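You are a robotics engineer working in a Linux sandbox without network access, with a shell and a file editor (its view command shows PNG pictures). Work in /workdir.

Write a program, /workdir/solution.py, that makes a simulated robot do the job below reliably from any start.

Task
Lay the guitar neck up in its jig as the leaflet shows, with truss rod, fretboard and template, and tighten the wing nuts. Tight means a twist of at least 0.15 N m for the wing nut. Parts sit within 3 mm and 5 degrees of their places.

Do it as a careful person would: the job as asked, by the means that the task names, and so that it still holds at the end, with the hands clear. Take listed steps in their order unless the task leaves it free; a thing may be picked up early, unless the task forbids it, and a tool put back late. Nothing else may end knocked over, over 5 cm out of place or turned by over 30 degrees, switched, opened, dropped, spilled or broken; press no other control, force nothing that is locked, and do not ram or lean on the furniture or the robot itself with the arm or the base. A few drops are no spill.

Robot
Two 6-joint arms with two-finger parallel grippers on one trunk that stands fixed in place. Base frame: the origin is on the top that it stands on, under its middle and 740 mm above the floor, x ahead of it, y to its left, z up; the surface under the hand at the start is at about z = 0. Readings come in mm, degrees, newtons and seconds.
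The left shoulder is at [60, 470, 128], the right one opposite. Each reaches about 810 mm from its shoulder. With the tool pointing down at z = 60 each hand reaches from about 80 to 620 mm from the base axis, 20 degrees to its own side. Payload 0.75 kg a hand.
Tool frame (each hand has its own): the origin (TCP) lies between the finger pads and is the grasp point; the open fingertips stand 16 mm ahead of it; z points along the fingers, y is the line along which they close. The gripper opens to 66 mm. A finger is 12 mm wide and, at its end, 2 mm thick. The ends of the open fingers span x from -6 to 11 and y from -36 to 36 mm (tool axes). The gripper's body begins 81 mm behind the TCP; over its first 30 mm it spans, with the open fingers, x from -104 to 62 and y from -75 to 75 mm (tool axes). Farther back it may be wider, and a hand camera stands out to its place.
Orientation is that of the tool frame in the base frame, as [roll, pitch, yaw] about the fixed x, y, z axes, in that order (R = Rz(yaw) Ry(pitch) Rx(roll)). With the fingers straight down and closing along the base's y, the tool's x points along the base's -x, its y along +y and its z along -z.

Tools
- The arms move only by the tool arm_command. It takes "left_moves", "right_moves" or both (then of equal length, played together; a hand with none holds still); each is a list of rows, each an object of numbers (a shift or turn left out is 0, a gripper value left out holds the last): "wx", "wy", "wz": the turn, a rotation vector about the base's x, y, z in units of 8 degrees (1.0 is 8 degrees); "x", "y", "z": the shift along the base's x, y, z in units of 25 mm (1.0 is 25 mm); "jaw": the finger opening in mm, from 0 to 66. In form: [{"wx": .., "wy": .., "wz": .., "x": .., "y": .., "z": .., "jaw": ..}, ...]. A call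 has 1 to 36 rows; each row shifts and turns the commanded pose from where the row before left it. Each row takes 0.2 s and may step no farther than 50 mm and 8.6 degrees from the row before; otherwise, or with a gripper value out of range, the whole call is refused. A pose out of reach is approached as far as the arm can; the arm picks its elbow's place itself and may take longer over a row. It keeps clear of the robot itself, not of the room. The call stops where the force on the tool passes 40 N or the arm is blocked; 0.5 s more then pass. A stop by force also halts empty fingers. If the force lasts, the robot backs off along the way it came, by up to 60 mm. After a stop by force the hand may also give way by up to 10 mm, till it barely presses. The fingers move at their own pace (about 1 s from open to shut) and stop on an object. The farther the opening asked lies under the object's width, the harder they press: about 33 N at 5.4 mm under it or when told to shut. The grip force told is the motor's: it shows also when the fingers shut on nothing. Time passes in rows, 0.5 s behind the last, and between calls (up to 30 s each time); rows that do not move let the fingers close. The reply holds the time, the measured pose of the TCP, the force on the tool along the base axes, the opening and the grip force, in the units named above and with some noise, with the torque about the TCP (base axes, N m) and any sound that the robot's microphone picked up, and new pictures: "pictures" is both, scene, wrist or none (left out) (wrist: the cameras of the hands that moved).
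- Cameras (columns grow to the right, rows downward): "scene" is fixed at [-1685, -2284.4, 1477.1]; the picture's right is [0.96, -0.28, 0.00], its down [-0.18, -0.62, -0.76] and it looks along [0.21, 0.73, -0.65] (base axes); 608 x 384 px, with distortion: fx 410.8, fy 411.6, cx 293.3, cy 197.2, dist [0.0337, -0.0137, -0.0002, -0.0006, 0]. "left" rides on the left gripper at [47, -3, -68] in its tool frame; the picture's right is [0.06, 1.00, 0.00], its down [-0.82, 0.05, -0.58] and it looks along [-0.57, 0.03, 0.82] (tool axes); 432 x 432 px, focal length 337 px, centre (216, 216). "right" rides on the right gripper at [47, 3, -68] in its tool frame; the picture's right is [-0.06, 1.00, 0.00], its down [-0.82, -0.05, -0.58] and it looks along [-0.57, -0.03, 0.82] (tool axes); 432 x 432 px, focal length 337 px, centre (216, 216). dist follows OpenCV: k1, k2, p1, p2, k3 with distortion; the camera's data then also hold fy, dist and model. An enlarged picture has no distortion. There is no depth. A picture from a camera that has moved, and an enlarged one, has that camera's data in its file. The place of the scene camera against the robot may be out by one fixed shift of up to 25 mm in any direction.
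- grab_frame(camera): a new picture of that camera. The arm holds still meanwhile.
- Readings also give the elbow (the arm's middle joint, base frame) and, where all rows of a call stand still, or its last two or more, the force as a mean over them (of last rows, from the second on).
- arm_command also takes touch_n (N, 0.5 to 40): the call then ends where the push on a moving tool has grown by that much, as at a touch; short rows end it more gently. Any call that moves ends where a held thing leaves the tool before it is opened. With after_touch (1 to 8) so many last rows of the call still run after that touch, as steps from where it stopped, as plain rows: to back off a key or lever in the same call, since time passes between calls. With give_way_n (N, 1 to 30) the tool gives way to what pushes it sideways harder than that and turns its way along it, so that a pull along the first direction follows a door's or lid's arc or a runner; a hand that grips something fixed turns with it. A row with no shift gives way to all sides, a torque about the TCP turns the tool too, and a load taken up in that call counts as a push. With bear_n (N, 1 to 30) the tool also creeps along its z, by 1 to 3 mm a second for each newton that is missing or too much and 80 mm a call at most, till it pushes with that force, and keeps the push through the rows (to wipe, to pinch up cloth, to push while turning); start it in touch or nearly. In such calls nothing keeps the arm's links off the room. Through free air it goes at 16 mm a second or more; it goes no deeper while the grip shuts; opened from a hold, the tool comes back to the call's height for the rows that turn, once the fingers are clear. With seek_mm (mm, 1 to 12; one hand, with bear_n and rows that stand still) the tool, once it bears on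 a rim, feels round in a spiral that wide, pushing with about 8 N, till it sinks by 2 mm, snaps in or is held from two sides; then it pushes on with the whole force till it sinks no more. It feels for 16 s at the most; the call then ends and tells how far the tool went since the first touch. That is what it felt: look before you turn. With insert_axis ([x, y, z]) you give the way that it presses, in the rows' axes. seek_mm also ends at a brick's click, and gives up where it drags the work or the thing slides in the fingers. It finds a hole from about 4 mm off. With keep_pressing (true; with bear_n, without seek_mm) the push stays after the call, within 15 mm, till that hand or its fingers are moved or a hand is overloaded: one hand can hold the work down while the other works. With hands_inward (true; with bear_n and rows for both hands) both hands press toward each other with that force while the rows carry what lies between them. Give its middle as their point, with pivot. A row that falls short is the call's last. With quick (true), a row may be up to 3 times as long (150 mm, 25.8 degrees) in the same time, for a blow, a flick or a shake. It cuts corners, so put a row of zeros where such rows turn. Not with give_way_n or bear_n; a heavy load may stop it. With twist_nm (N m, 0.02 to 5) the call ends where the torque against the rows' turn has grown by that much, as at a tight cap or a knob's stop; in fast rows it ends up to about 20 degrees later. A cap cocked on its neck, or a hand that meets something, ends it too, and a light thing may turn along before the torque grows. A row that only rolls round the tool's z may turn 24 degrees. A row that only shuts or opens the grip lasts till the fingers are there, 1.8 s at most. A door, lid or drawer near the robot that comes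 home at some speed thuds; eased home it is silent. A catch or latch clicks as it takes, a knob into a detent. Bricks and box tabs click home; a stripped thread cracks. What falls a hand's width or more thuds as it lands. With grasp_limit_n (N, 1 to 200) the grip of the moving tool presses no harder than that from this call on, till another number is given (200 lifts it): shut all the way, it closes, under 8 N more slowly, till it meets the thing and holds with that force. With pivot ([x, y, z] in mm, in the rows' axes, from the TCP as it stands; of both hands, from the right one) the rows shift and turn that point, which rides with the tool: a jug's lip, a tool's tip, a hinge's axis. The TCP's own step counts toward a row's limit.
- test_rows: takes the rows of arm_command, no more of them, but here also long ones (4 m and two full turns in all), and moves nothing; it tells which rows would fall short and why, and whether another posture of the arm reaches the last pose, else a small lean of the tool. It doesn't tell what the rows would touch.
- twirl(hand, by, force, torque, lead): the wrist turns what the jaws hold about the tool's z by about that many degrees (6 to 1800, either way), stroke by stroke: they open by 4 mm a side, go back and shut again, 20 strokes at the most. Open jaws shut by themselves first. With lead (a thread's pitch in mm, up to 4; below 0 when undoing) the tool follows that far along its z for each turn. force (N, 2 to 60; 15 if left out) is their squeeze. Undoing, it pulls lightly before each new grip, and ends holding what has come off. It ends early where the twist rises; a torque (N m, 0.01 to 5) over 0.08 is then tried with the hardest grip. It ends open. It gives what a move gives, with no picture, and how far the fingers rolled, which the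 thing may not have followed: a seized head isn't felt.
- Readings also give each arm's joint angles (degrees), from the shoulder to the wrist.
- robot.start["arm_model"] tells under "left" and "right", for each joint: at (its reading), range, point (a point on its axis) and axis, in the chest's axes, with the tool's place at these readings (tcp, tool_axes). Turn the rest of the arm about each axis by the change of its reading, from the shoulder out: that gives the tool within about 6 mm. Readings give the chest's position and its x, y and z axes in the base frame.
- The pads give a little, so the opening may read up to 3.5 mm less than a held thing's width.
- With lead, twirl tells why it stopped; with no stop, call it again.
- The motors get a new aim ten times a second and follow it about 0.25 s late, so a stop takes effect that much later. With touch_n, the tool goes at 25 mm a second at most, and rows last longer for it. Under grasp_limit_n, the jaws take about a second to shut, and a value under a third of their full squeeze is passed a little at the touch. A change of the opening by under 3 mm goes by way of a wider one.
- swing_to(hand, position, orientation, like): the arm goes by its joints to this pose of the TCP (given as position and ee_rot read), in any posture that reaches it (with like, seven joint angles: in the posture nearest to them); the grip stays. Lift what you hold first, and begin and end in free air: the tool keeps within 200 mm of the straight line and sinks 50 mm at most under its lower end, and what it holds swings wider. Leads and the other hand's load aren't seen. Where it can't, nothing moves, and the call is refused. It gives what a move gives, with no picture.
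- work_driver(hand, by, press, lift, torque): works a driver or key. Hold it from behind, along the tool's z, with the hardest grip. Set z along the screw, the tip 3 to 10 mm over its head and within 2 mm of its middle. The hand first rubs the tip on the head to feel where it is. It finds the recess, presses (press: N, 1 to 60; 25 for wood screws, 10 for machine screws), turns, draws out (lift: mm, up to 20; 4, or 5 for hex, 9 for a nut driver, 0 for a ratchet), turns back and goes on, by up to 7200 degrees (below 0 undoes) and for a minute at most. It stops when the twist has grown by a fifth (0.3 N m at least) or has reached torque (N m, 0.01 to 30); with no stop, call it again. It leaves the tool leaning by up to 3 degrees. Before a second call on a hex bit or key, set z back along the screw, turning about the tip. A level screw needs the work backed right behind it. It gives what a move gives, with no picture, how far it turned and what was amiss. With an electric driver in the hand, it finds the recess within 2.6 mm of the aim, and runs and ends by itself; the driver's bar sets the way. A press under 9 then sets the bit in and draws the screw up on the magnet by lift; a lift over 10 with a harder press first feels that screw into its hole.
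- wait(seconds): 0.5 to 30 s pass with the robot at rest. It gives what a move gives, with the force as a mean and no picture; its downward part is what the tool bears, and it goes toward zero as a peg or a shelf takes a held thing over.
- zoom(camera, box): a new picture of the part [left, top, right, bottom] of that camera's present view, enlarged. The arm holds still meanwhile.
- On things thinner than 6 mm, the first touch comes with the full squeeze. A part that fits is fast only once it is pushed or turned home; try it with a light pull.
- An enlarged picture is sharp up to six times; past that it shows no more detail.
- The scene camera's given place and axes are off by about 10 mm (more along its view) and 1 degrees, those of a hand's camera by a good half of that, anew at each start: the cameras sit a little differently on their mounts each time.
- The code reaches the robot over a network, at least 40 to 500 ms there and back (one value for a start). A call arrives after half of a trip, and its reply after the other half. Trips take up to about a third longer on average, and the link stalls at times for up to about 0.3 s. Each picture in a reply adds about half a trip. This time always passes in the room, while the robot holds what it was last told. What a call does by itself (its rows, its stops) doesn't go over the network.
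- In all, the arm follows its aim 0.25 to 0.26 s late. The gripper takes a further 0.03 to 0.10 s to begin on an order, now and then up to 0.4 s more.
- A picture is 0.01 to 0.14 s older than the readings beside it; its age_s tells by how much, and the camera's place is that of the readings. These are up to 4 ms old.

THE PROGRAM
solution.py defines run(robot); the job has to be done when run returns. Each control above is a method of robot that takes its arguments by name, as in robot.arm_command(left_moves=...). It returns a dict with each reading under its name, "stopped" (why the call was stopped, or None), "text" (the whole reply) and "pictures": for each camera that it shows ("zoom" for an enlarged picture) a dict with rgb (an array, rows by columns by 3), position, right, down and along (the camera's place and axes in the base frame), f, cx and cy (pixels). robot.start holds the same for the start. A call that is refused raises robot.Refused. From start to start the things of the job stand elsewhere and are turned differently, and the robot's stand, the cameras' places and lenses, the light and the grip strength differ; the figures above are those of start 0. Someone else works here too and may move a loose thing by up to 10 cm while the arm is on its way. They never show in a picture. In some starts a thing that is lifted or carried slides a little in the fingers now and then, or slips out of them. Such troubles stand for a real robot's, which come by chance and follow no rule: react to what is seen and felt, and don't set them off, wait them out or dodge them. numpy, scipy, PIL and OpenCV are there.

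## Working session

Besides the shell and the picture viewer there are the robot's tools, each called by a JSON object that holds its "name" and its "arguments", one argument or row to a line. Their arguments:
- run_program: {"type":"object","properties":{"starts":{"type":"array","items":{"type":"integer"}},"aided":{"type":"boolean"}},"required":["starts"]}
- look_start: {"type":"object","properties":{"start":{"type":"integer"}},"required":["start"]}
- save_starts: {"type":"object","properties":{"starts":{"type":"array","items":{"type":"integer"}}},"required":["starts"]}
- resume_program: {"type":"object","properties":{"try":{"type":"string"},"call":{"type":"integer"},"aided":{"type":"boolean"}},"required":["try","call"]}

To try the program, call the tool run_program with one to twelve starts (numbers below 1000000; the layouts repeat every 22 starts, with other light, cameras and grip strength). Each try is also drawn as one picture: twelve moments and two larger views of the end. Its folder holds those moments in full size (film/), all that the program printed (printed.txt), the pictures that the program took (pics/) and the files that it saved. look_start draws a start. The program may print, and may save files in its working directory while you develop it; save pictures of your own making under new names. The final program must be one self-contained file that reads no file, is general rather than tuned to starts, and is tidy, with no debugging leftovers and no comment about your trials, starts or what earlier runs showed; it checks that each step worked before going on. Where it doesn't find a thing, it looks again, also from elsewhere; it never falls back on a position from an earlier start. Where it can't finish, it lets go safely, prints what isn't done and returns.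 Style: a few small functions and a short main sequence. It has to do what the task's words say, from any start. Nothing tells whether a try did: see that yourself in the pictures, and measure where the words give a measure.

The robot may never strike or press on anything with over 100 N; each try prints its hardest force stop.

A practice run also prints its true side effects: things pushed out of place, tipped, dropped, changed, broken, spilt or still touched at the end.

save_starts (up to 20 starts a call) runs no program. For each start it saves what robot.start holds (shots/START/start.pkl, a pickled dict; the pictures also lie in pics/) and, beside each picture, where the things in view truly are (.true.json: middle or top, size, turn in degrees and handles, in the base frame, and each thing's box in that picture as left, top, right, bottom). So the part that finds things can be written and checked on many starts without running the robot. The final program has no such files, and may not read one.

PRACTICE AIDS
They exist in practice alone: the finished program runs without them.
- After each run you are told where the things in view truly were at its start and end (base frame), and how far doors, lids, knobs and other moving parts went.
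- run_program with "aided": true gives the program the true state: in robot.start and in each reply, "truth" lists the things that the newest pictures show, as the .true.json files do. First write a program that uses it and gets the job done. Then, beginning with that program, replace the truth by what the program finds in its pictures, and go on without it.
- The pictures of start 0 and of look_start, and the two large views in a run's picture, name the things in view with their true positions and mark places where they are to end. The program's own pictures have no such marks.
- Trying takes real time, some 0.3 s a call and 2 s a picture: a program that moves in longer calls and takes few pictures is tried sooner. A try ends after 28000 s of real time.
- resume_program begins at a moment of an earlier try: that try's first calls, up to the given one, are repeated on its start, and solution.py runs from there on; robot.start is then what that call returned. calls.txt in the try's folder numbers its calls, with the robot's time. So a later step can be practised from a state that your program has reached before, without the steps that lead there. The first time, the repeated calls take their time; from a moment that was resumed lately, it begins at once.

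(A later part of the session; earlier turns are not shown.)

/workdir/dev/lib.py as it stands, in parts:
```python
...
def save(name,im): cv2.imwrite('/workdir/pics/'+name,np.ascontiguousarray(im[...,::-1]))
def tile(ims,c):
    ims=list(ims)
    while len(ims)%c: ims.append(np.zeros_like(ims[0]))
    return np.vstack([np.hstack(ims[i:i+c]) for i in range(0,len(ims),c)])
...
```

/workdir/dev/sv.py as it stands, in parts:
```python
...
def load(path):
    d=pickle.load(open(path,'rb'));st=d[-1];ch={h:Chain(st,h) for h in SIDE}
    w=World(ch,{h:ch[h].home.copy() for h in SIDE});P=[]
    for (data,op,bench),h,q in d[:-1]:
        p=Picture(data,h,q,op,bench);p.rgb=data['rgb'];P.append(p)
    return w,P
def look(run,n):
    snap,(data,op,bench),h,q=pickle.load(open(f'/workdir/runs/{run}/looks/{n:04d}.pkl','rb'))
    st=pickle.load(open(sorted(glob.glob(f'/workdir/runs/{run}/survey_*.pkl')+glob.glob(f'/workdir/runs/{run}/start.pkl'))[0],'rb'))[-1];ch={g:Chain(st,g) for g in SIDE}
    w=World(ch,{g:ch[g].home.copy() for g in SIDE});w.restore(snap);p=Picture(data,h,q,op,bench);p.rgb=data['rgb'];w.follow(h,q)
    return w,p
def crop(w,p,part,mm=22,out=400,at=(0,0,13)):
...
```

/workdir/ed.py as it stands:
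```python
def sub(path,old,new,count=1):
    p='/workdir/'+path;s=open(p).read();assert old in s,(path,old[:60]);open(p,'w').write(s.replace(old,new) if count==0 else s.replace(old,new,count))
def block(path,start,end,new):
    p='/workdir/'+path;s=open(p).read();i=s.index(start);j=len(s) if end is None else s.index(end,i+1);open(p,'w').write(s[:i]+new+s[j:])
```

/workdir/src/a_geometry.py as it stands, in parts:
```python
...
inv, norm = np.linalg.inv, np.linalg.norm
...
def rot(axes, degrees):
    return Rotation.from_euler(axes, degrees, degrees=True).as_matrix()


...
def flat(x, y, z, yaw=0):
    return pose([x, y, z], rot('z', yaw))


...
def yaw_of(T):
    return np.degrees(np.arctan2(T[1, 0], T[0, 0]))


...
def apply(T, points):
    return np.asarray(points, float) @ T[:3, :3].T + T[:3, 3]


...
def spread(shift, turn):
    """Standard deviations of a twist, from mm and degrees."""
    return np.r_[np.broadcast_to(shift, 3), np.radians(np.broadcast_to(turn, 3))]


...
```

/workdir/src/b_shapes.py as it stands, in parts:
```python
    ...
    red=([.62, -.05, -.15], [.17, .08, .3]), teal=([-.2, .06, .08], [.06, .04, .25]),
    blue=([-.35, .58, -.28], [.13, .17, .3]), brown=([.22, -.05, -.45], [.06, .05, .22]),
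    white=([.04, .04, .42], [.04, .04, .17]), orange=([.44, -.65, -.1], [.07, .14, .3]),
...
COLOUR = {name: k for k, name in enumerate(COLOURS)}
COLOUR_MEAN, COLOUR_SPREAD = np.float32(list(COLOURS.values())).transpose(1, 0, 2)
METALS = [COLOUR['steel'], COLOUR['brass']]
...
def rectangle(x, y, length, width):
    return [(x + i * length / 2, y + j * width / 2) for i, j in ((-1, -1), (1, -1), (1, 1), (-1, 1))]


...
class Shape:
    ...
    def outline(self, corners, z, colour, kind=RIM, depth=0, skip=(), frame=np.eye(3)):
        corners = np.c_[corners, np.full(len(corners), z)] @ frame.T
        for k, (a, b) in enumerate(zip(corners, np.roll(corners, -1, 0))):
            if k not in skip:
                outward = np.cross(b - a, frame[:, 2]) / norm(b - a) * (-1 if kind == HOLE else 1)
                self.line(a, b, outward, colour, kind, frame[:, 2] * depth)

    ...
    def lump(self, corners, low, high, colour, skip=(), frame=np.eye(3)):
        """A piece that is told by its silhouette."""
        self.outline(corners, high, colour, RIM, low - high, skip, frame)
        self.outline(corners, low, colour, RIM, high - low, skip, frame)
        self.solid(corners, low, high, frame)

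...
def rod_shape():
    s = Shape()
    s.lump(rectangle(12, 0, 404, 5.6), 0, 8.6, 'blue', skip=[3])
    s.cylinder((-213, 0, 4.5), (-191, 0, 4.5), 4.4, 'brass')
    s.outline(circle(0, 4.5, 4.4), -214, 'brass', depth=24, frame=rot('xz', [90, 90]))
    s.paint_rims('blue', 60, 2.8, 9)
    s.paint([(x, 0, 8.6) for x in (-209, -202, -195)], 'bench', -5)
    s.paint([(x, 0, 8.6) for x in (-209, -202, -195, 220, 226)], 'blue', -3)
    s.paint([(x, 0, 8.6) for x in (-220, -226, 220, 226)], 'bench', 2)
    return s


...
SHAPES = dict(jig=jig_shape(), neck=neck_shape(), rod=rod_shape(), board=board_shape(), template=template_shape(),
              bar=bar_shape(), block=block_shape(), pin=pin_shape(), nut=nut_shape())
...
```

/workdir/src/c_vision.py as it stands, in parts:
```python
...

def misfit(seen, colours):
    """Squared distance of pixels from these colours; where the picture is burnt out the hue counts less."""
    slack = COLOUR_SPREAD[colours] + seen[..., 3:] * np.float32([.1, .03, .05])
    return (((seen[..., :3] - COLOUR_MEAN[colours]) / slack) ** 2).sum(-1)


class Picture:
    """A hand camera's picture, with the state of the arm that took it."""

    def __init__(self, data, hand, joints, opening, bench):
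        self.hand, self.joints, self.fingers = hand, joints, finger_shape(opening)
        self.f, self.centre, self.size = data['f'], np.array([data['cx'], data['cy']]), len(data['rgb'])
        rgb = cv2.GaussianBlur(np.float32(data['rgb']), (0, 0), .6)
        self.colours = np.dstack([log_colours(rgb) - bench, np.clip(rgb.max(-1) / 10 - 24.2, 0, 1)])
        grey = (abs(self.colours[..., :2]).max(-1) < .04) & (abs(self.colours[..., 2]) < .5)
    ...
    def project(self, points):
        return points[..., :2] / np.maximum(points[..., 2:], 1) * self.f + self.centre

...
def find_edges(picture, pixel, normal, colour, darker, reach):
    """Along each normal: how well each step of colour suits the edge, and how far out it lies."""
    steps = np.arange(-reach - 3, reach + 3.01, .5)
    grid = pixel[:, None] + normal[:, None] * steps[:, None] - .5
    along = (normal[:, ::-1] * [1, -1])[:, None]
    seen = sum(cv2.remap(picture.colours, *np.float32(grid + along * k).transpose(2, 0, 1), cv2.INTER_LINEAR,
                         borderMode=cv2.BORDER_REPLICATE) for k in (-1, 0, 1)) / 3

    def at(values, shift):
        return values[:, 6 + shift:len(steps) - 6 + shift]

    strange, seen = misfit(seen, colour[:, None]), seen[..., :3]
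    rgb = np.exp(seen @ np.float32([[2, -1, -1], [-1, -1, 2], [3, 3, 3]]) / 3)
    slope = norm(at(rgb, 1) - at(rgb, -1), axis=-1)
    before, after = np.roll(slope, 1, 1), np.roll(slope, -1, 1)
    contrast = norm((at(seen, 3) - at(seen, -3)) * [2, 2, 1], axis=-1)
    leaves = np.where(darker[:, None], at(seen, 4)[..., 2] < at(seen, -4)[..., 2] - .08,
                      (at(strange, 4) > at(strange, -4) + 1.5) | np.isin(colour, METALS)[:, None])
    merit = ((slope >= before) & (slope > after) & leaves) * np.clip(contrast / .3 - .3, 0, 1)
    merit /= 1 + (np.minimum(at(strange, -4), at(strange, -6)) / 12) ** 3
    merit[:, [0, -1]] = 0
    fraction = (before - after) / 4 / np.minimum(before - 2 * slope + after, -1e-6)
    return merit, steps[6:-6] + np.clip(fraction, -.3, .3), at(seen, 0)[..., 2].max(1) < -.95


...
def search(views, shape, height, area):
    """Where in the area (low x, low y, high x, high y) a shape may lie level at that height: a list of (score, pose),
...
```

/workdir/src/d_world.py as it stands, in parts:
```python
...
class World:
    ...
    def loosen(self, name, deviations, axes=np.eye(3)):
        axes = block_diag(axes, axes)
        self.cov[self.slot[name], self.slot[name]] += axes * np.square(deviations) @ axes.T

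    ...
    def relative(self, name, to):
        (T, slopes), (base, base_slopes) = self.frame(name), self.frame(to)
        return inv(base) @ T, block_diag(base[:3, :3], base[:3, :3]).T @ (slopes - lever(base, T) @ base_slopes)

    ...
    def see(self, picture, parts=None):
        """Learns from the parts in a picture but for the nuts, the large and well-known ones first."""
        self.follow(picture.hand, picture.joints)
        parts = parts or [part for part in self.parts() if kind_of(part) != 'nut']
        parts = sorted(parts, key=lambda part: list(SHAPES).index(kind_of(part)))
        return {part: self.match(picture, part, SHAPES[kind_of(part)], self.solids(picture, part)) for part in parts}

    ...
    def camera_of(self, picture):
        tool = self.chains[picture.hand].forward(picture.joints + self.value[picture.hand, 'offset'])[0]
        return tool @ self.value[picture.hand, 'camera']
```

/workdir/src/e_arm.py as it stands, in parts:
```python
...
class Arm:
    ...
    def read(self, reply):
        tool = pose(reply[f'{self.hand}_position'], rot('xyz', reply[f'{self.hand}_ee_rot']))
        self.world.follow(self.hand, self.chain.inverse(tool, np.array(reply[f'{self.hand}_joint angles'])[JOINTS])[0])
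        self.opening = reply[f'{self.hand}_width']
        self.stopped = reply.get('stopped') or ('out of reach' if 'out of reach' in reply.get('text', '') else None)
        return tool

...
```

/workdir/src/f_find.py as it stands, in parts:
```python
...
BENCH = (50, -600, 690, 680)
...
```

```bash
cat /tmp/o1; echo; cat /tmp/o2
```

```text
('bar', 'false', 0) 32 [0.   0.02 0.03 0.08 0.31] 0.03
('bar', 'false', 0.2) 32 [0.   0.02 0.03 0.07 0.31] 0.03
('bar', False, 0) 99 [0.18 0.68 0.86 1.   1.  ] 0.90
('bar', False, 0.2) 99 [0.18 0.7  0.88 1.   1.  ] 0.90
('bar', True, 0) 6 [0.67 0.92 0.94 0.97 0.98] 1.00
('bar', True, 0.2) 6 [0.92 0.94 1.   1.   1.  ] 1.00
('block', 'false', 0) 9 [0.   0.   0.   0.02 0.04] 0.00
('block', 'false', 0.2) 9 [0.   0.   0.   0.02 0.04] 0.00
('block', False, 0) 14 [0.69 1.   1.   1.   1.  ] 1.00
('block', False, 0.2) 14 [0.69 1.   1.   1.   1.  ] 1.00
('block', True, 0) 2 [0.91 0.93 0.95 0.98 1.  ] 1.00
('block', True, 0.2) 2 [1. 1. 1. 1. 1.] 1.00
('board', 'false', 0) 25 [0.   0.02 0.02 0.03 0.1 ] 0.00
('board', 'false', 0.2) 25 [0.   0.02 0.02 0.03 0.1 ] 0.00
('board', False, 0) 66 [0.34 0.77 0.85 0.92 1.  ] 0.94
('board', False, 0.2) 66 [0.55 0.8  0.92 1.   1.  ] 0.95
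('board', True, 0) 5 [0.54 0.84 0.87 0.87 0.87] 1.00
('board', True, 0.2) 5 [0.7  0.87 0.88 0.88 0.92] 1.00
('jig', 'false', 0) 28 [0.01 0.02 0.03 0.08 1.  ] 0.14
('jig', 'false', 0.2) 31 [0.   0.02 0.03 0.07 1.  ] 0.16
('jig', False, 0) 102 [0.19 0.47 0.69 0.91 1.  ] 0.88
('jig', False, 0.2) 102 [0.19 0.57 0.76 1.   1.  ] 0.90
('neck', 'false', 0) 21 [0.   0.   0.01 0.04 0.85] 0.10
('neck', 'false', 0.2) 24 [0.   0.01 0.02 0.39 1.  ] 0.25
('neck', False, 0) 77 [0.46 0.71 0.93 1.   1.  ] 0.96
('neck', False, 0.2) 77 [0.58 0.81 0.96 1.   1.  ] 0.99
('neck', True, 0) 5 [0.22 0.27 0.7  0.74 0.8 ] 0.60
('neck', True, 0.2) 5 [0.73 0.74 0.82 0.98 1.  ] 1.00
('pin', 'false', 0) 9 [0.02 0.06 0.09 0.15 0.24] 0.00
('pin', 'false', 0.2) 9 [0.02 0.06 0.09 0.15 0.24] 0.00
('pin', False, 0) 18 [0.25 0.74 0.94 1.   1.  ] 0.89
('pin', False, 0.2) 18 [0.25 0.76 0.94 1.   1.  ] 0.89
('pin', True, 0) 6 [0.71 0.8  0.87 0.98 1.  ] 1.00
('pin', True, 0.2) 6 [0.69 0.74 0.81 0.83 0.87] 1.00
('rod', 'false', 0) 10 [0.   0.   0.01 0.13 0.97] 0.20
('rod', 'false', 0.2) 10 [0.   0.   0.02 0.73 1.  ] 0.30
('rod', False, 0) 24 [0.91 1.   1.   1.   1.  ] 1.00
('rod', False, 0.2) 24 [0.92 0.98 1.   1.   1.  ] 1.00
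('rod', True, 0) 15 [0.64 0.84 1.   1.   1.  ] 1.00
('rod', True, 0.2) 15 [0.65 0.85 1.   1.   1.  ] 1.00
('template', 'false', 0) 3 [0.   0.01 0.02 0.03 0.05] 0.00
('template', 'false', 0.2) 3 [0.   0.01 0.02 0.03 0.05] 0.00
('template', False, 0) 20 [0.14 0.44 0.85 1.   1.  ] 0.80
('template', False, 0.2) 20 [0.14 0.44 0.71 0.96 1.  ] 0.80
('template', True, 0) 2 [0.47 0.53 0.61 0.68 0.74] 1.00
('template', True, 0.2) 2 [0.68 0.7  0.73 0.75 0.77] 1.00

('bar', 'false', 0) 17 [0.01 0.02 0.09 0.17 0.34] 0.06
('bar', 'false', 0.2) 17 [0.02 0.03 0.09 0.17 0.34] 0.06
('bar', False, 0) 58 [0.26 0.74 0.94 1.   1.  ] 0.91
('bar', False, 0.2) 58 [0.26 0.76 0.94 1.   1.  ] 0.91
('bar', True, 0) 7 [0.84 0.84 0.88 0.88 0.94] 1.00
('bar', True, 0.2) 7 [0.99 0.99 1.   1.   1.  ] 1.00
('block', 'false', 0) 2 [0.   0.02 0.04 0.06 0.08] 0.00
('block', 'false', 0.2) 2 [0.   0.02 0.04 0.06 0.08] 0.00
('block', False, 0) 10 [0.94 1.   1.   1.   1.  ] 1.00
('block', False, 0.2) 10 [0.94 1.   1.   1.   1.  ] 1.00
('block', True, 0) 2 [0.94 0.96 0.97 0.99 1.  ] 1.00
('block', True, 0.2) 2 [1. 1. 1. 1. 1.] 1.00
('board', 'false', 0) 12 [0.01 0.01 0.02 0.04 0.13] 0.00
('board', 'false', 0.2) 12 [0.01 0.01 0.02 0.03 0.15] 0.00
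('board', False, 0) 43 [0.28 0.79 0.86 0.91 1.  ] 0.93
('board', False, 0.2) 43 [0.71 0.82 0.9  1.   1.  ] 0.98
('board', True, 0) 5 [0.54 0.88 0.88 0.88 0.89] 1.00
('board', True, 0.2) 5 [0.89 0.89 0.92 0.94 0.99] 1.00
('jig', 'false', 0) 17 [0.   0.01 0.03 0.05 0.16] 0.00
('jig', 'false', 0.2) 17 [0.01 0.02 0.03 0.05 0.17] 0.00
('jig', False, 0) 69 [0.24 0.51 0.71 0.89 1.  ] 0.87
('jig', False, 0.2) 69 [0.32 0.6  0.77 1.   1.  ] 0.93
('neck', 'false', 0) 14 [0.   0.   0.01 0.18 0.71] 0.21
('neck', 'false', 0.2) 15 [0.   0.01 0.01 0.24 0.75] 0.20
('neck', False, 0) 49 [0.67 0.89 0.96 1.   1.  ] 0.98
('neck', False, 0.2) 50 [0.73 0.92 0.97 1.   1.  ] 1.00
('neck', True, 0) 5 [0.32 0.52 0.64 1.   1.  ] 0.80
('neck', True, 0.2) 5 [0.72 0.89 0.92 1.   1.  ] 1.00
('pin', 'false', 0) 4 [0.08 0.1  0.17 0.29 0.44] 0.25
('pin', 'false', 0.2) 4 [0.08 0.1  0.17 0.35 0.59] 0.25
('pin', False, 0) 12 [0.57 0.68 0.81 1.   1.  ] 1.00
('pin', False, 0.2) 13 [0.57 0.68 0.84 1.   1.  ] 1.00
('pin', True, 0) 6 [0.6  0.7  0.84 0.87 0.89] 1.00
('pin', True, 0.2) 6 [0.76 0.77 0.8  0.89 0.98] 1.00
('rod', 'false', 0) 6 [0.   0.01 0.08 0.73 0.96] 0.33
('rod', 'false', 0.2) 6 [0.   0.03 0.09 0.73 0.96] 0.33
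('rod', False, 0) 15 [0.74 0.96 1.   1.   1.  ] 1.00
('rod', False, 0.2) 15 [0.76 0.95 1.   1.   1.  ] 1.00
('rod', True, 0) 5 [0.88 0.94 0.95 0.99 1.  ] 1.00
('rod', True, 0.2) 5 [0.88 0.92 0.96 0.99 1.  ] 1.00
('template', 'false', 0) 3 [0.01 0.01 0.01 0.01 0.01] 0.00
('template', 'false', 0.2) 3 [0.01 0.01 0.01 0.02 0.02] 0.00
('template', False, 0) 15 [0.75 0.98 1.   1.   1.  ] 1.00
('template', False, 0.2) 15 [0.72 0.92 1.   1.   1.  ] 1.00
('template', True, 0) 2 [0.86 0.86 0.86 0.87 0.87] 1.00
('template', True, 0.2) 2 [0.87 0.87 0.87 0.87 0.87] 1.00
```

```bash
cd /workdir && python3 - <<'P'
from ed import *
block('src/c_vision.py','def misfit(','class Picture','''def misfit(seen, colours, shadow=0):
    """Squared distance of pixels from these colours; where the picture is burnt out the hue counts less."""
    off = seen[..., :3] - COLOUR_MEAN[colours]
    slack = COLOUR_SPREAD[colours] + seen[..., 3:] * np.float32([.1, .03, .05])
    if shadow:
        slack[..., 2] += shadow * (off[..., 2] < 0)
    return ((off / slack) ** 2).sum(-1)


''')
sub('src/c_vision.py','misfit(seen, colour[:, None]), seen','misfit(seen, colour[:, None], shadow=.2), seen')
P
grep -E "look right.*rod in hand|look left.*rod in hand" runs/019_start{0,3,8}/printed.txt | cut -c1-175 | grep -v "relook" | awk '{print}' | head -40
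cat > dev/a5.py <<'P'
exec(open('/workdir/dev/sv.py').read())
ims=[]
def raw(w,p,part,mm,out,at):
    c=apply(w.relative(part,(p.hand,'camera'))[0],at);u=p.project(c);r=mm*p.f/c[2];z=out/2/r
    M=np.array([[z,0,out/2-z*(u[0]-.5)-.5],[0,z,out/2-z*(u[1]-.5)-.5]]);return np.ascontiguousarray(cv2.warpAffine(p.rgb,M,(out,out),flags=cv2.INTER_CUBIC)[::-1,::-1])
for a in sys.argv[1:]:
    run,n=a.split(':');w,p=look('019_start'+run,int(n));r=w.see(p);print(a,r['rod'],apply(w.relative((p.hand,'camera'),'rod')[0],(0,0,0)))
    ims+=[raw(w,p,'rod',22,380,(210,0,4)),crop(w,p,'rod',22,380,(210,0,4))]
save('a.png',tile(ims,4))
P
OMP_NUM_THREADS=1 python3 dev/a5.py 0:70 3:71 3:103 3:136
```

```text
runs/019_start0/printed.txt:[63 110s] look left jig:0.65 rod:0.89 board:0.86 rod in hand moved [-0.14 -0.   -1.5  -1.02  0.8  -0.18]
runs/019_start0/printed.txt:[65 115s] look left jig:1.00 neck:1.00 rod:0.95 rod in hand moved [ 0.03  0.   -0.51 -0.19 -1.87  0.18]
runs/019_start0/printed.txt:[67 118s] look right jig:0.52 neck:0.41 rod:0.36 board:0.14 template:1.00 bar 0:1.00 rod in hand moved [ 2.96  0.06  1.93  0.08  0.79 -0.04]
runs/019_start0/printed.txt:[69 120s] look left jig:1.00 neck:1.00 rod:0.97 rod in hand moved [ 0.1  -0.11 -1.19  0.02  0.35 -0.1 ]
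runs/019_start0/printed.txt:[70 120s] look right jig:0.43 neck:0.67 rod:0.55 board:1.00 bar 0:1.00 rod in hand moved [-0.56 -0.01  0.21  0.07 -0.31  0.01]
runs/019_start0/printed.txt:[95 157s] look left jig:0.86 neck:0.89 rod:1.00 rod in hand moved [ 0.03  0.02 -0.41 -1.11 -1.73  0.27]
runs/019_start0/printed.txt:[97 160s] look left jig:1.00 neck:1.00 rod:1.00 rod in hand moved [ 0.27 -0.1  -1.08 -0.39 -2.51  0.19]
runs/019_start0/printed.txt:[99 163s] look right jig:0.58 neck:0.61 rod:0.37 board:0.16 template:1.00 bar 0:1.00 rod in hand moved [-4.17  0.09  1.44 -0.1   1.23 -0.09]
runs/019_start0/printed.txt:[101 166s] look left jig:1.00 neck:1.00 rod:0.97 rod in hand moved [ 0.25 -0.04 -0.78 -0.1   0.42 -0.35]
runs/019_start0/printed.txt:[102 166s] look right jig:0.44 neck:0.69 rod:1.00 board:1.00 bar 0:1.00 rod in hand moved [-0.7  -0.    0.56  0.09 -0.11  0.01]
runs/019_start3/printed.txt:[64 126s] look left jig:1.00 rod:0.98 board:0.86 rod in hand moved [-0.07  0.12  0.23 -0.35 -1.    0.09]
runs/019_start3/printed.txt:[66 131s] look left jig:0.78 neck:1.00 rod:1.00 rod in hand moved [-0.03  0.13  0.54 -0.3  -0.75  0.05]
runs/019_start3/printed.txt:[68 134s] look right jig:0.54 neck:0.65 rod:0.67 board:0.13 bar 0:1.00 bar 1:1.00 rod in hand moved [ 1.79  0.1   1.01 -0.22  1.12 -0.1 ]
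runs/019_start3/printed.txt:[70 137s] look left jig:0.91 neck:1.00 rod:1.00 rod in hand moved [ 0.03  0.04  0.14 -0.15 -0.06 -0.03]
runs/019_start3/printed.txt:[71 137s] look right jig:0.45 neck:0.76 rod:1.00 board:1.00 bar 1:1.00 rod in hand moved [ 0.71 -0.01 -0.32 -0.17  0.18 -0.01]
runs/019_start3/printed.txt:[97 181s] look left jig:0.85 neck:1.00 rod:1.00 rod in hand moved [-0.24  0.18  0.72 -0.57 -1.33  0.12]
runs/019_start3/printed.txt:[99 185s] look left jig:1.00 neck:1.00 rod:1.00 rod in hand moved [-0.1   0.07  0.58 -0.29 -0.7   0.05]
runs/019_start3/printed.txt:[101 188s] look right jig:0.44 neck:0.83 rod:0.65 board:0.12 bar 0:1.00 bar 1:1.00 rod in hand moved [-2.51  0.02 -1.02 -1.05  1.13 -0.14]
runs/019_start3/printed.txt:[103 191s] look left jig:0.20 neck:1.00 rod:1.00 rod in hand moved [ 0.1  -0.03 -0.54 -0.82  0.14 -0.07]
runs/019_start3/printed.txt:[104 191s] look right jig:0.40 neck:0.73 rod:1.00 board:1.00 bar 1:1.00 rod in hand moved [ 1.01  0.04  0.79  0.13  0.34 -0.01]
runs/019_start3/printed.txt:[130 234s] look left jig:0.83 neck:1.00 rod:1.00 rod in hand moved [-0.36  0.18  0.61 -0.57 -1.04  0.19]
runs/019_start3/printed.txt:[132 238s] look left jig:1.00 neck:1.00 rod:1.00 rod in hand moved [-0.03 -0.03  0.26 -0.09 -2.14  0.26]
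runs/019_start3/printed.txt:[134 241s] look right jig:0.45 neck:0.81 rod:0.71 board:0.18 bar 0:1.00 bar 1:1.00 rod in hand moved [-2.69  0.05 -0.07 -0.54  0.77 -0.1 ]
runs/019_start3/printed.txt:[136 244s] look left jig:0.14 neck:1.00 rod:1.00 rod in hand moved [ 0.26  0.04 -0.17 -0.86  0.1  -0.28]
runs/019_start3/printed.txt:[137 244s] look right jig:0.41 neck:0.80 rod:0.55 board:1.00 bar 1:1.00 rod in hand moved [0.51 0.04 0.79 0.14 0.1  0.01]
runs/019_start8/printed.txt:[88 171s] look left jig:0.88 neck:1.00 rod:0.87 board:0.84 rod in hand moved [-0.14  0.05 -1.42 -0.95  0.62 -0.11]
runs/019_start8/printed.txt:[90 176s] look left jig:1.00 neck:1.00 rod:0.96 rod in hand moved [-0.05 -0.12 -1.52 -0.2   0.27 -0.06]
runs/019_start8/printed.txt:[92 178s] look right jig:0.73 neck:0.69 rod:0.94 board:0.11 template:1.00 bar 0:1.00 bar 1:1.00 rod in hand moved [-0.81 -0.03 -0.28  0.07 -0.7   0
runs/019_start8/printed.txt:[94 181s] look left jig:1.00 neck:1.00 rod:0.99 rod in hand moved [ 0.04 -0.02 -0.47 -0.03  0.17 -0.01]
runs/019_start8/printed.txt:[95 181s] look right jig:0.49 neck:0.81 rod:1.00 board:1.00 bar 1:1.00 rod in hand moved [-0.15  0.    0.86  0.1  -0.34  0.  ]
0:70 0.5502651665169653 [339.66 -86.75 273.16]
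3:71 0.9999999999997978 [313.7  -79.92 282.66]
3:103 0.9999999999999858 [-42.78  -3.64  83.65]
3:136 0.9999999999999863 [-41.09  -5.78  86.43]
```

```bash
cd /workdir && OMP_NUM_THREADS=1 python3 dev/a5.py 0:70 0:102 3:71 3:104 3:137 8:95
```

```text
0:70 0.5502651665169653 [339.66 -86.75 273.16]
0:102 0.9999999999999727 [338.8  -90.83 278.89]
3:71 0.9999999999997978 [313.7  -79.92 282.66]
3:104 0.9999999999999792 [312.63 -78.62 285.45]
3:137 0.5539474133012546 [313.11 -83.01 290.09]
8:95 0.9999999999997192 [ 300.78 -100.04  289.08]
```

View /workdir/pics/a.png

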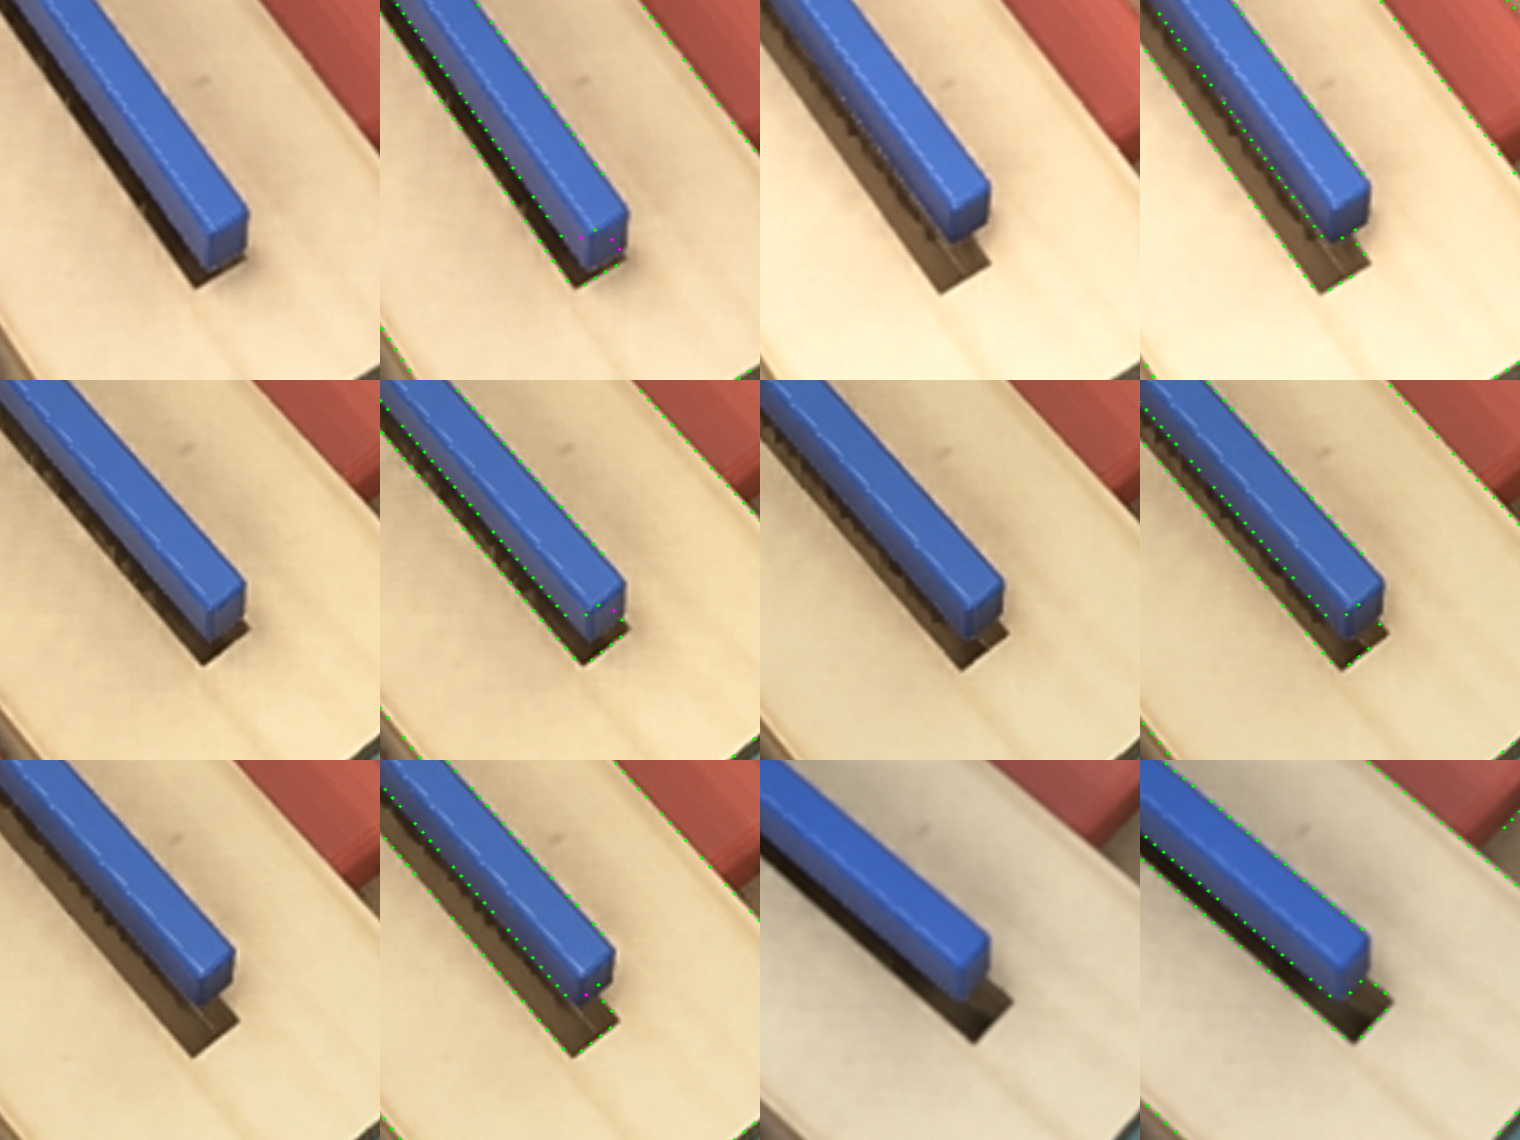

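```bash
cd /workdir && python3 - <<'P'
from ed import *
sub('src/b_shapes.py',"""    s.lump(rectangle(12, 0, 404, 5.6), 0, 8.6, 'blue', skip=[3])
""","""    s.lump(rectangle(12, 0, 404, 5.6), 0, 8.6, 'blue', skip=[3])
    s.outline(rectangle(0, 4.3, 5.6, 8.6), 214, 'blue', depth=-24, skip=[0, 2], frame=rot('xz', [90, 90]))
""")
block('src/c_vision.py',"    leaves = np.where(darker","    merit /= 1 +","""    leaves = np.where(darker[:, None], at(seen, 4)[..., 2] < at(seen, -4)[..., 2] - .08,
                      np.clip((at(strange, 4) - at(strange, -4) - 1) / 3, np.isin(colour, METALS)[:, None], 1))
    merit = ((slope >= before) & (slope > after)) * leaves * np.clip(contrast / .3 - .3, 0, 1)
""")
P
cat > dev/a6.py <<'P'
exec(open('/workdir/dev/sv.py').read())
def deg(d): return np.r_[d[:3], np.degrees(d[3:])]
ims=[]
for a in sys.argv[1:]:
    run,n=a.split(':');out=[]
    for s in (-5,-2.5,0,2.5,5):
        w,p=look('019_start'+run,int(n));v=w.value['rod'].copy();w.value['rod']=v@flat(s,0,0);w.loosen('rod',spread([1.5,.3,.5],[.1,.3,.1]));r=w.see(p)
        out.append(f"{r['rod']:.2f}:{(inv(v)@w.value['rod'])[0,3]:5.1f}")
        if s==0: ims+=[crop(w,p,'rod',22,300,(210,0,4))]
    print(a,*out)
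save('a.png',tile(ims,6))
P
OMP_NUM_THREADS=1 python3 dev/a6.py 0:70 0:102 3:71 3:104 3:137 8:95 0:67 0:99 3:68 3:101 3:134 8:92
```

```text
0:70 0.08: -5.1 0.40:  0.1 0.36:  0.6 1.00:  4.3 1.00:  4.6
0:102 0.48: -0.5 1.00:  0.6 1.00:  0.9 1.00:  1.1 1.00:  1.4
3:71 0.70: -1.5 0.62: -1.1 0.21: -0.0 1.00:  2.2 1.00:  2.4
3:104 0.62: -1.7 0.62: -1.3 0.36:  0.0 1.00:  1.7 1.00:  1.9
3:137 0.70: -2.8 0.56: -1.9 1.00:  0.3 1.00:  0.6 0.08:  5.1
8:95 0.49: -2.5 0.49: -2.4 1.00:  0.2 1.00:  0.4 0.07:  5.1
0:67 0.71: -4.4 0.60: -3.4 0.60: -2.7 0.64:  0.5 0.65:  1.0
0:99 0.25: -5.0 0.69:  3.1 0.65:  3.5 0.69:  4.0 0.67:  4.5
3:68 0.68: -2.8 0.71: -2.0 0.74: -1.6 0.75:  0.8 0.72:  1.4
3:101 0.26: -5.0 0.71:  2.3 0.71:  2.6 0.68:  4.0 0.69:  4.7
3:134 0.26: -5.0 0.75:  2.4 0.73:  2.6 0.77:  2.9 0.72:  5.1
8:92 0.92: -0.1 0.91:  0.3 0.92:  0.6 0.95:  0.9 0.93:  1.1
```

View /workdir/pics/a.png

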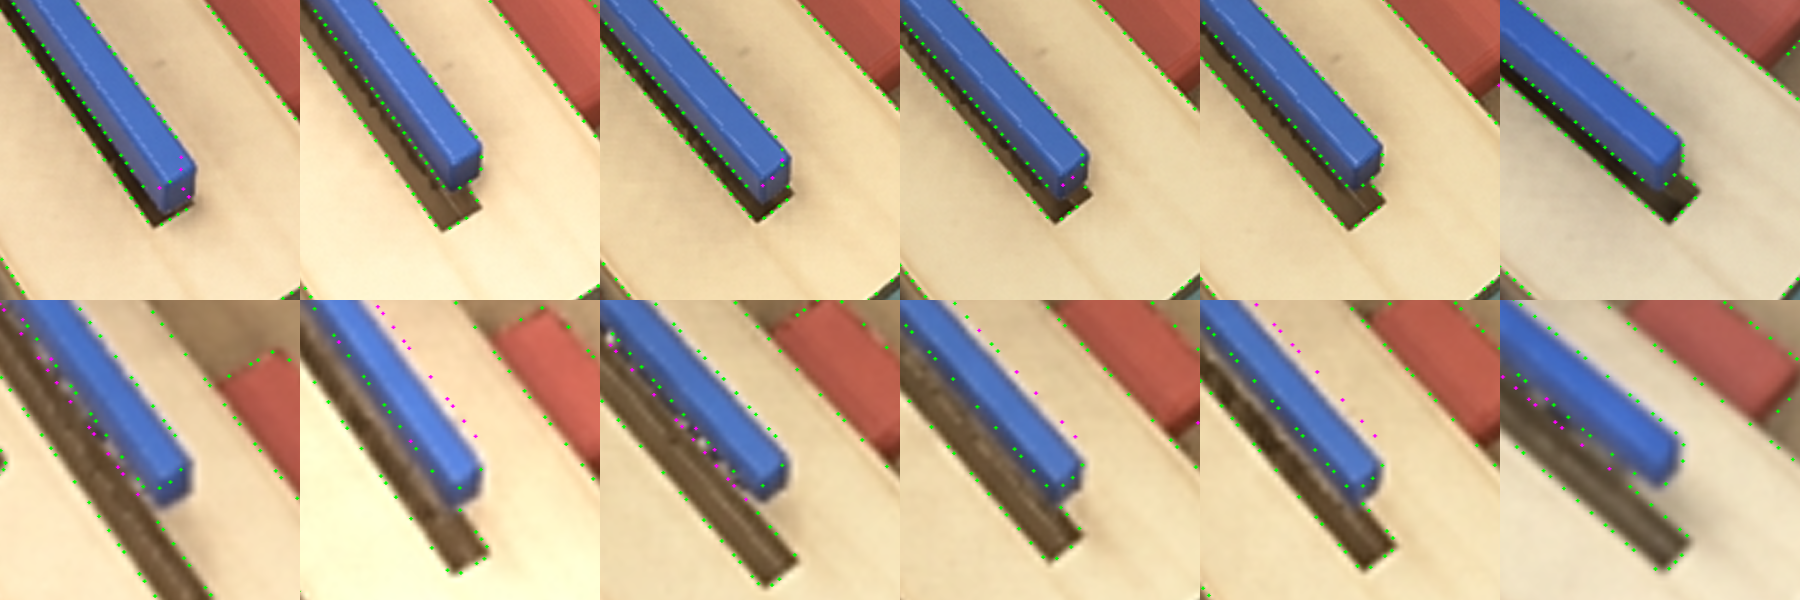

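```bash
cd /workdir && cat > dev/a7.py <<'P'
exec(open('/workdir/dev/sv.py').read())
for a in sys.argv[1:]:
    run,n=a.split(':');w,p=look('019_start'+run,int(n));w.see(p)
    T=w.relative('rod',(p.hand,'camera'))[0]
    u=p.project(apply(T,[(208,0,8.6),(214,0,-9)]));print(a,norm(u[1]-u[0]))
    pts=np.linspace(u[0],u[1],16);c=np.array([p.colours[int(v),int(x)] for x,v in pts])
    print(c[:,:3].T);print(misfit(c,COLOUR['blue'],.2).round())
P
OMP_NUM_THREADS=1 python3 dev/a7.py 0:70 3:71 8:95
```

```text
0:70 37.56978942695177
[[-0.39 -0.39 -0.39 -0.38 -0.35 -0.31 -0.31 -0.28 -0.24 -0.13 -0.04 -0.03 -0.02 -0.02  0.04  0.29]
 [ 0.58  0.58  0.59  0.59  0.57  0.54  0.57  0.57  0.55  0.47  0.4   0.36  0.37  0.39  0.29 -0.16]
 [-0.29 -0.29 -0.3  -0.3  -0.26 -0.19 -0.31 -0.43 -0.43 -0.4  -0.39 -0.4  -0.44 -0.54 -0.62 -1.16]]
[ 0.  0.  0.  0.  0.  0.  0.  0.  1.  3.  7.  8.  8.  8. 13. 46.]
3:71 33.645227775844404
[[-0.37 -0.37 -0.36 -0.35 -0.35 -0.33 -0.3  -0.3  -0.32 -0.25 -0.15 -0.07 -0.05 -0.03  0.08  0.34]
 [ 0.6   0.59  0.58  0.58  0.57  0.58  0.54  0.55  0.6   0.54  0.47  0.39  0.4   0.35  0.23 -0.4 ]
 [-0.26 -0.26 -0.25 -0.24 -0.23 -0.24 -0.17 -0.21 -0.4  -0.4  -0.48 -0.54 -0.64 -0.7  -0.82 -1.38]]
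[ 0.  0.  0.  0.  0.  0.  0.  0.  0.  1.  3.  6.  7.  9. 16. 66.]
8:95 33.124572058005086
[[-0.4  -0.39 -0.39 -0.37 -0.3  -0.29 -0.32 -0.28 -0.15 -0.09 -0.1  -0.05  0.14  0.22  0.24  0.28]
 [ 0.6   0.61  0.59  0.58  0.55  0.55  0.58  0.56  0.49  0.43  0.42  0.35  0.05 -0.24 -0.31 -0.31]
 [-0.29 -0.29 -0.29 -0.26 -0.19 -0.22 -0.36 -0.43 -0.53 -0.58 -0.61 -0.67 -0.73 -0.95 -1.16 -1.32]]
[ 0.  0.  0.  0.  0.  0.  0.  0.  3.  5.  5.  8. 24. 45. 51. 55.]
```

```bash
cd /workdir && cat > dev/a8.py <<'P'
exec(open('/workdir/dev/sv.py').read())
fs=sorted(glob.glob('/workdir/runs/01[2389]*/survey_2*.pkl'))[::2]
for f in fs:
    w,P=load(f);out=[]
    for m,s in (([-.35, .58, -.28], [.13, .17, .3]),([-.2, .5, -.33], [.18, .15, .3])):
        COLOUR_MEAN[COLOUR['blue']]=m;COLOUR_SPREAD[COLOUR['blue']]=s
        for p in P: p.maps={}
        r=search([(p,w.camera_of(p)) for p in P],SHAPES['rod'],12,BENCH)
        far=[s for s,T in r if norm(T[:2,3]-r[0][1][:2,3])>230 or abs((inv(r[0][1])@T)[1,3])>15]
        out.append(f'{r[0][0]:.2f} {r[0][1][:2,3]} {yaw_of(r[0][1]):.0f} next {far[0] if far else 0:.2f}')
    print(f[14:28],*out,flush=True)
P
python3 - <<'P'
from ed import *
sub('src/b_shapes.py',"blue=([-.35, .58, -.28], [.13, .17, .3])","blue=([-.2, .5, -.33], [.18, .15, .3])")
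P
(OMP_NUM_THREADS=1 python3 dev/a8.py > /tmp/o1 &  OMP_NUM_THREADS=1 python3 dev/a6.py 0:70 0:102 3:71 3:104 3:137 8:95 0:67 0:99 3:68 3:101 3:134 8:92; wait); cat /tmp/o1
```

```text
0:70 0.16: -5.1 0.08: -2.6 1.00:  4.0 1.00:  4.3 1.00:  4.6
0:102 1.00:  0.4 1.00:  0.6 1.00:  0.9 1.00:  1.1 1.00:  1.4
3:71 0.08: -5.0 1.00:  1.6 1.00:  1.9 1.00:  2.2 1.00:  2.4
3:104 0.08: -5.0 1.00:  1.1 1.00:  1.4 1.00:  1.7 1.00:  1.9
3:137 0.09: -4.9 1.00:  0.0 1.00:  0.3 1.00:  0.6 1.00:  0.8
8:95 1.00: -0.3 1.00: -0.1 1.00:  0.2 1.00:  0.4 0.07:  5.1
0:67 0.25: -5.0 0.71: -0.2 0.72:  0.1 0.70:  0.5 0.68:  1.0
0:99 0.33: -5.0 0.14: -2.5 0.72:  3.1 0.74:  4.7 0.70:  5.1
3:68 0.68: -2.7 0.76: -2.2 0.77:  0.7 0.77:  0.7 0.71:  0.9
3:101 0.26: -5.0 0.57:  0.9 0.57:  1.2 0.58:  2.3 0.61:  4.9
3:134 0.10: -5.0 0.76:  2.3 0.76:  3.4 0.76:  3.7 0.75:  3.9
8:92 0.92: -0.0 0.92:  0.3 0.91:  0.6 0.90:  0.9 0.92:  1.1
012_start0/sur 0.68 [470.  222.5] 87 next 0.00 0.69 [470. 226.] 87 next 0.00
012_start4/sur 0.74 [421. 142.] -88 next 0.00 0.75 [421. 142.] -88 next 0.00
013_start0/sur 0.68 [470.  222.5] 87 next 0.00 0.69 [470.  222.5] 87 next 0.00
013_start12/su 0.63 [484.  79.] -82 next 0.00 0.64 [484.  79.] -82 next 0.00
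018_start19/su 0.67 [417.5 138.5] -94 next 0.42 0.70 [417.5 138.5] -94 next 0.44
018_start3/sur 0.76 [473.5 194.5] -94 next 0.00 0.77 [473.5 191. ] -94 next 0.00
019_start0/sur 0.68 [470.  222.5] 87 next 0.00 0.69 [473.5 355.5] -90 next 0.00
019_start3/sur 0.77 [473.5 187.5] -94 next 0.00 0.78 [473.5 187.5] -94 next 0.00
```

```bash
cd /workdir && grep -E "search|locate|plan rod|TRUE rod" runs/019_start0/printed.txt | cut -c1-200 | head -24; for r in 012_start0 013_start0 013_start12 019_start8 019_start19; do grep -B1 "locate rod" runs/$r/printed.txt | cut -c1-170; done
```

```text
[22 29s] search 0.53:365,149,-93 0.46:376,338,87 0.44:368,170,-93 0.37:376,359,87 0.34:358,-54,88 0.31:365,124,-93
[22 29s] locate jig (361.3,162.5,0.0 yaw -90.12 tilt 0.00) 
[22 29s] search 0.89:228,135,-89 0.70:228,156,-89 0.67:228,110,-89 0.66:228,177,-89 0.60:228,198,-89 0.58:232,86,-89
[22 29s] locate neck (230.7,136.1,-0.0 yaw -88.89 tilt 0.00) 
[22 29s] search 0.79:530,352,-91 0.51:530,289,-91 0.50:533,404,-91 0.48:530,240,-91 0.45:530,320,-91 0.42:533,464,-91
[22 29s] locate board (529.4,350.6,12.0 yaw -89.99 tilt 0.00) 
[22 29s] search 0.98:466,348,-90 0.77:466,247,91 0.77:466,320,-90 0.71:466,296,-90 0.71:466,370,91 0.70:466,408,91
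[22 29s] locate rod (467.2,350.9,12.0 yaw -90.02 tilt 0.00) 
[22 29s] search 0.51:478,-150,-91 0.36:226,376,-87 0.35:233,83,91 0.34:230,250,91 0.33:226,320,95 0.33:230,200,-87
[22 29s] locate template (480.0,-150.1,12.0 yaw -90.13 tilt 0.00) 
[22 29s] search 0.93:373,-267,-70 0.83:544,-518,-9 0.76:542,-543,169 0.66:324,466,178 0.66:403,474,173 0.64:213,-598,169
[22 29s] locate block (372.4,-266.7,-0.0 yaw -69.54 tilt 0.00) 
[22 29s] search 0.94:508,49,95 0.90:614,-206,-122 0.65:484,46,95 0.65:529,49,-87 0.60:635,-218,-122 0.58:590,-192,61
[22 29s] locate bar 0 (508.9,47.0,-0.0 yaw 94.13 tilt 0.00) bar 1 (620.0,-204.6,-0.0 yaw -121.88 tilt 0.00) 
[22 29s] search 0.95:398,608,104 0.92:106,321,-172 0.90:179,530,-47 0.84:341,554,-151 0.74:644,-591,146 0.72:456,-75,-130
[22 29s] locate nut 0 (398.0,607.5,0.0 yaw 104.46 tilt 0.00) nut 1 (105.5,321.0,0.0 yaw -171.96 tilt 0.00) nut 2 (179.0,529.5,0.0 yaw -46.61 tilt 0.00) nut 3 (341.0,553.5,0.0 yaw -151.07 tilt 0.00) 
[51 93s] plan rod (467.4,351.0,12.0 yaw -90.04 tilt 0.00) ('left', 5.8, '(1.0,0.0,21.0 yaw 0.00 tilt 0.00)', '(362.1,255.0,29.9 yaw -90.06 tilt 0.04)')
[54 98s]     TRUE rod [473.0, 351.0, 17.0] yaw -90.0 tilt 0 z [12.0, 21.0] est (467.1,351.4,12.0 yaw -89.98 tilt 0.00)
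[57 102s]     TRUE rod [473.0, 351.0, 17.0] yaw -90.0 tilt 0 z [12.0, 21.0] est (467.2,350.9,12.0 yaw -89.99 tilt 0.01)
[63 110s]     TRUE rod [473.0, 351.0, 61.0] yaw -90.0 tilt 0 z [56.0, 65.0] est (467.5,351.5,56.5 yaw -89.80 tilt 1.16)
[65 115s]     TRUE rod [369.0, 257.0, 69.0] yaw -90.0 tilt 1 z [62.0, 76.0] est (363.7,258.4,65.4 yaw -90.48 tilt 1.43)
[69 120s]     TRUE rod [367.0, 252.0, 50.0] yaw -90.0 tilt 1 z [45.0, 56.0] est (361.5,256.0,46.1 yaw -89.94 tilt 0.64)
[79 134s]     TRUE rod [368.0, 251.0, 43.0] yaw -90.0 tilt 0 z [38.0, 49.0] est (362.3,255.9,38.8 yaw -90.07 tilt 0.26)
[81 136s]     TRUE rod [368.0, 251.0, 43.0] yaw -90.0 tilt 0 z [38.0, 49.0] est (362.3,256.0,38.7 yaw -90.14 tilt 0.34)
[22 29s] search 0.98:466,348,-90 0.76:466,250,91 0.75:466,324,-90 0.72:466,370,91 0.71:466,300,-90 0.66:466,398,91
[22 29s] locate rod (467.7,352.0,12.0 yaw -89.92 tilt 0.00)
[22 29s] search 0.97:466,348,-90 0.76:466,320,-90 0.75:466,247,91 0.71:466,370,91 0.70:466,296,-90 0.67:466,398,91
[22 29s] locate rod (467.7,351.0,12.0 yaw -90.05 tilt 0.00) 
[22 32s] search 0.91:463,121,-86 0.75:466,90,-86 0.71:466,65,-88 0.71:474,-40,95 0.69:463,142,93 0.68:466,40,93
[22 32s] locate rod (464.6,120.2,12.0 yaw -85.98 tilt 0.00) 
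[22 32s] search 0.96:463,124,-88 0.75:463,100,-88 0.72:466,51,93 0.72:463,146,93 0.66:470,-16,95 0.65:460,174,93
[22 32s] locate rod (463.3,128.4,12.0 yaw -87.27 tilt 0.00) 
[22 30s] search 0.98:428,128,-92 0.72:424,44,87 0.71:428,104,-92 0.71:428,177,87 0.68:428,152,89 0.64:424,79,-92
[22 30s] locate rod (427.6,129.4,12.0 yaw -92.09 tilt 0.00) 
```

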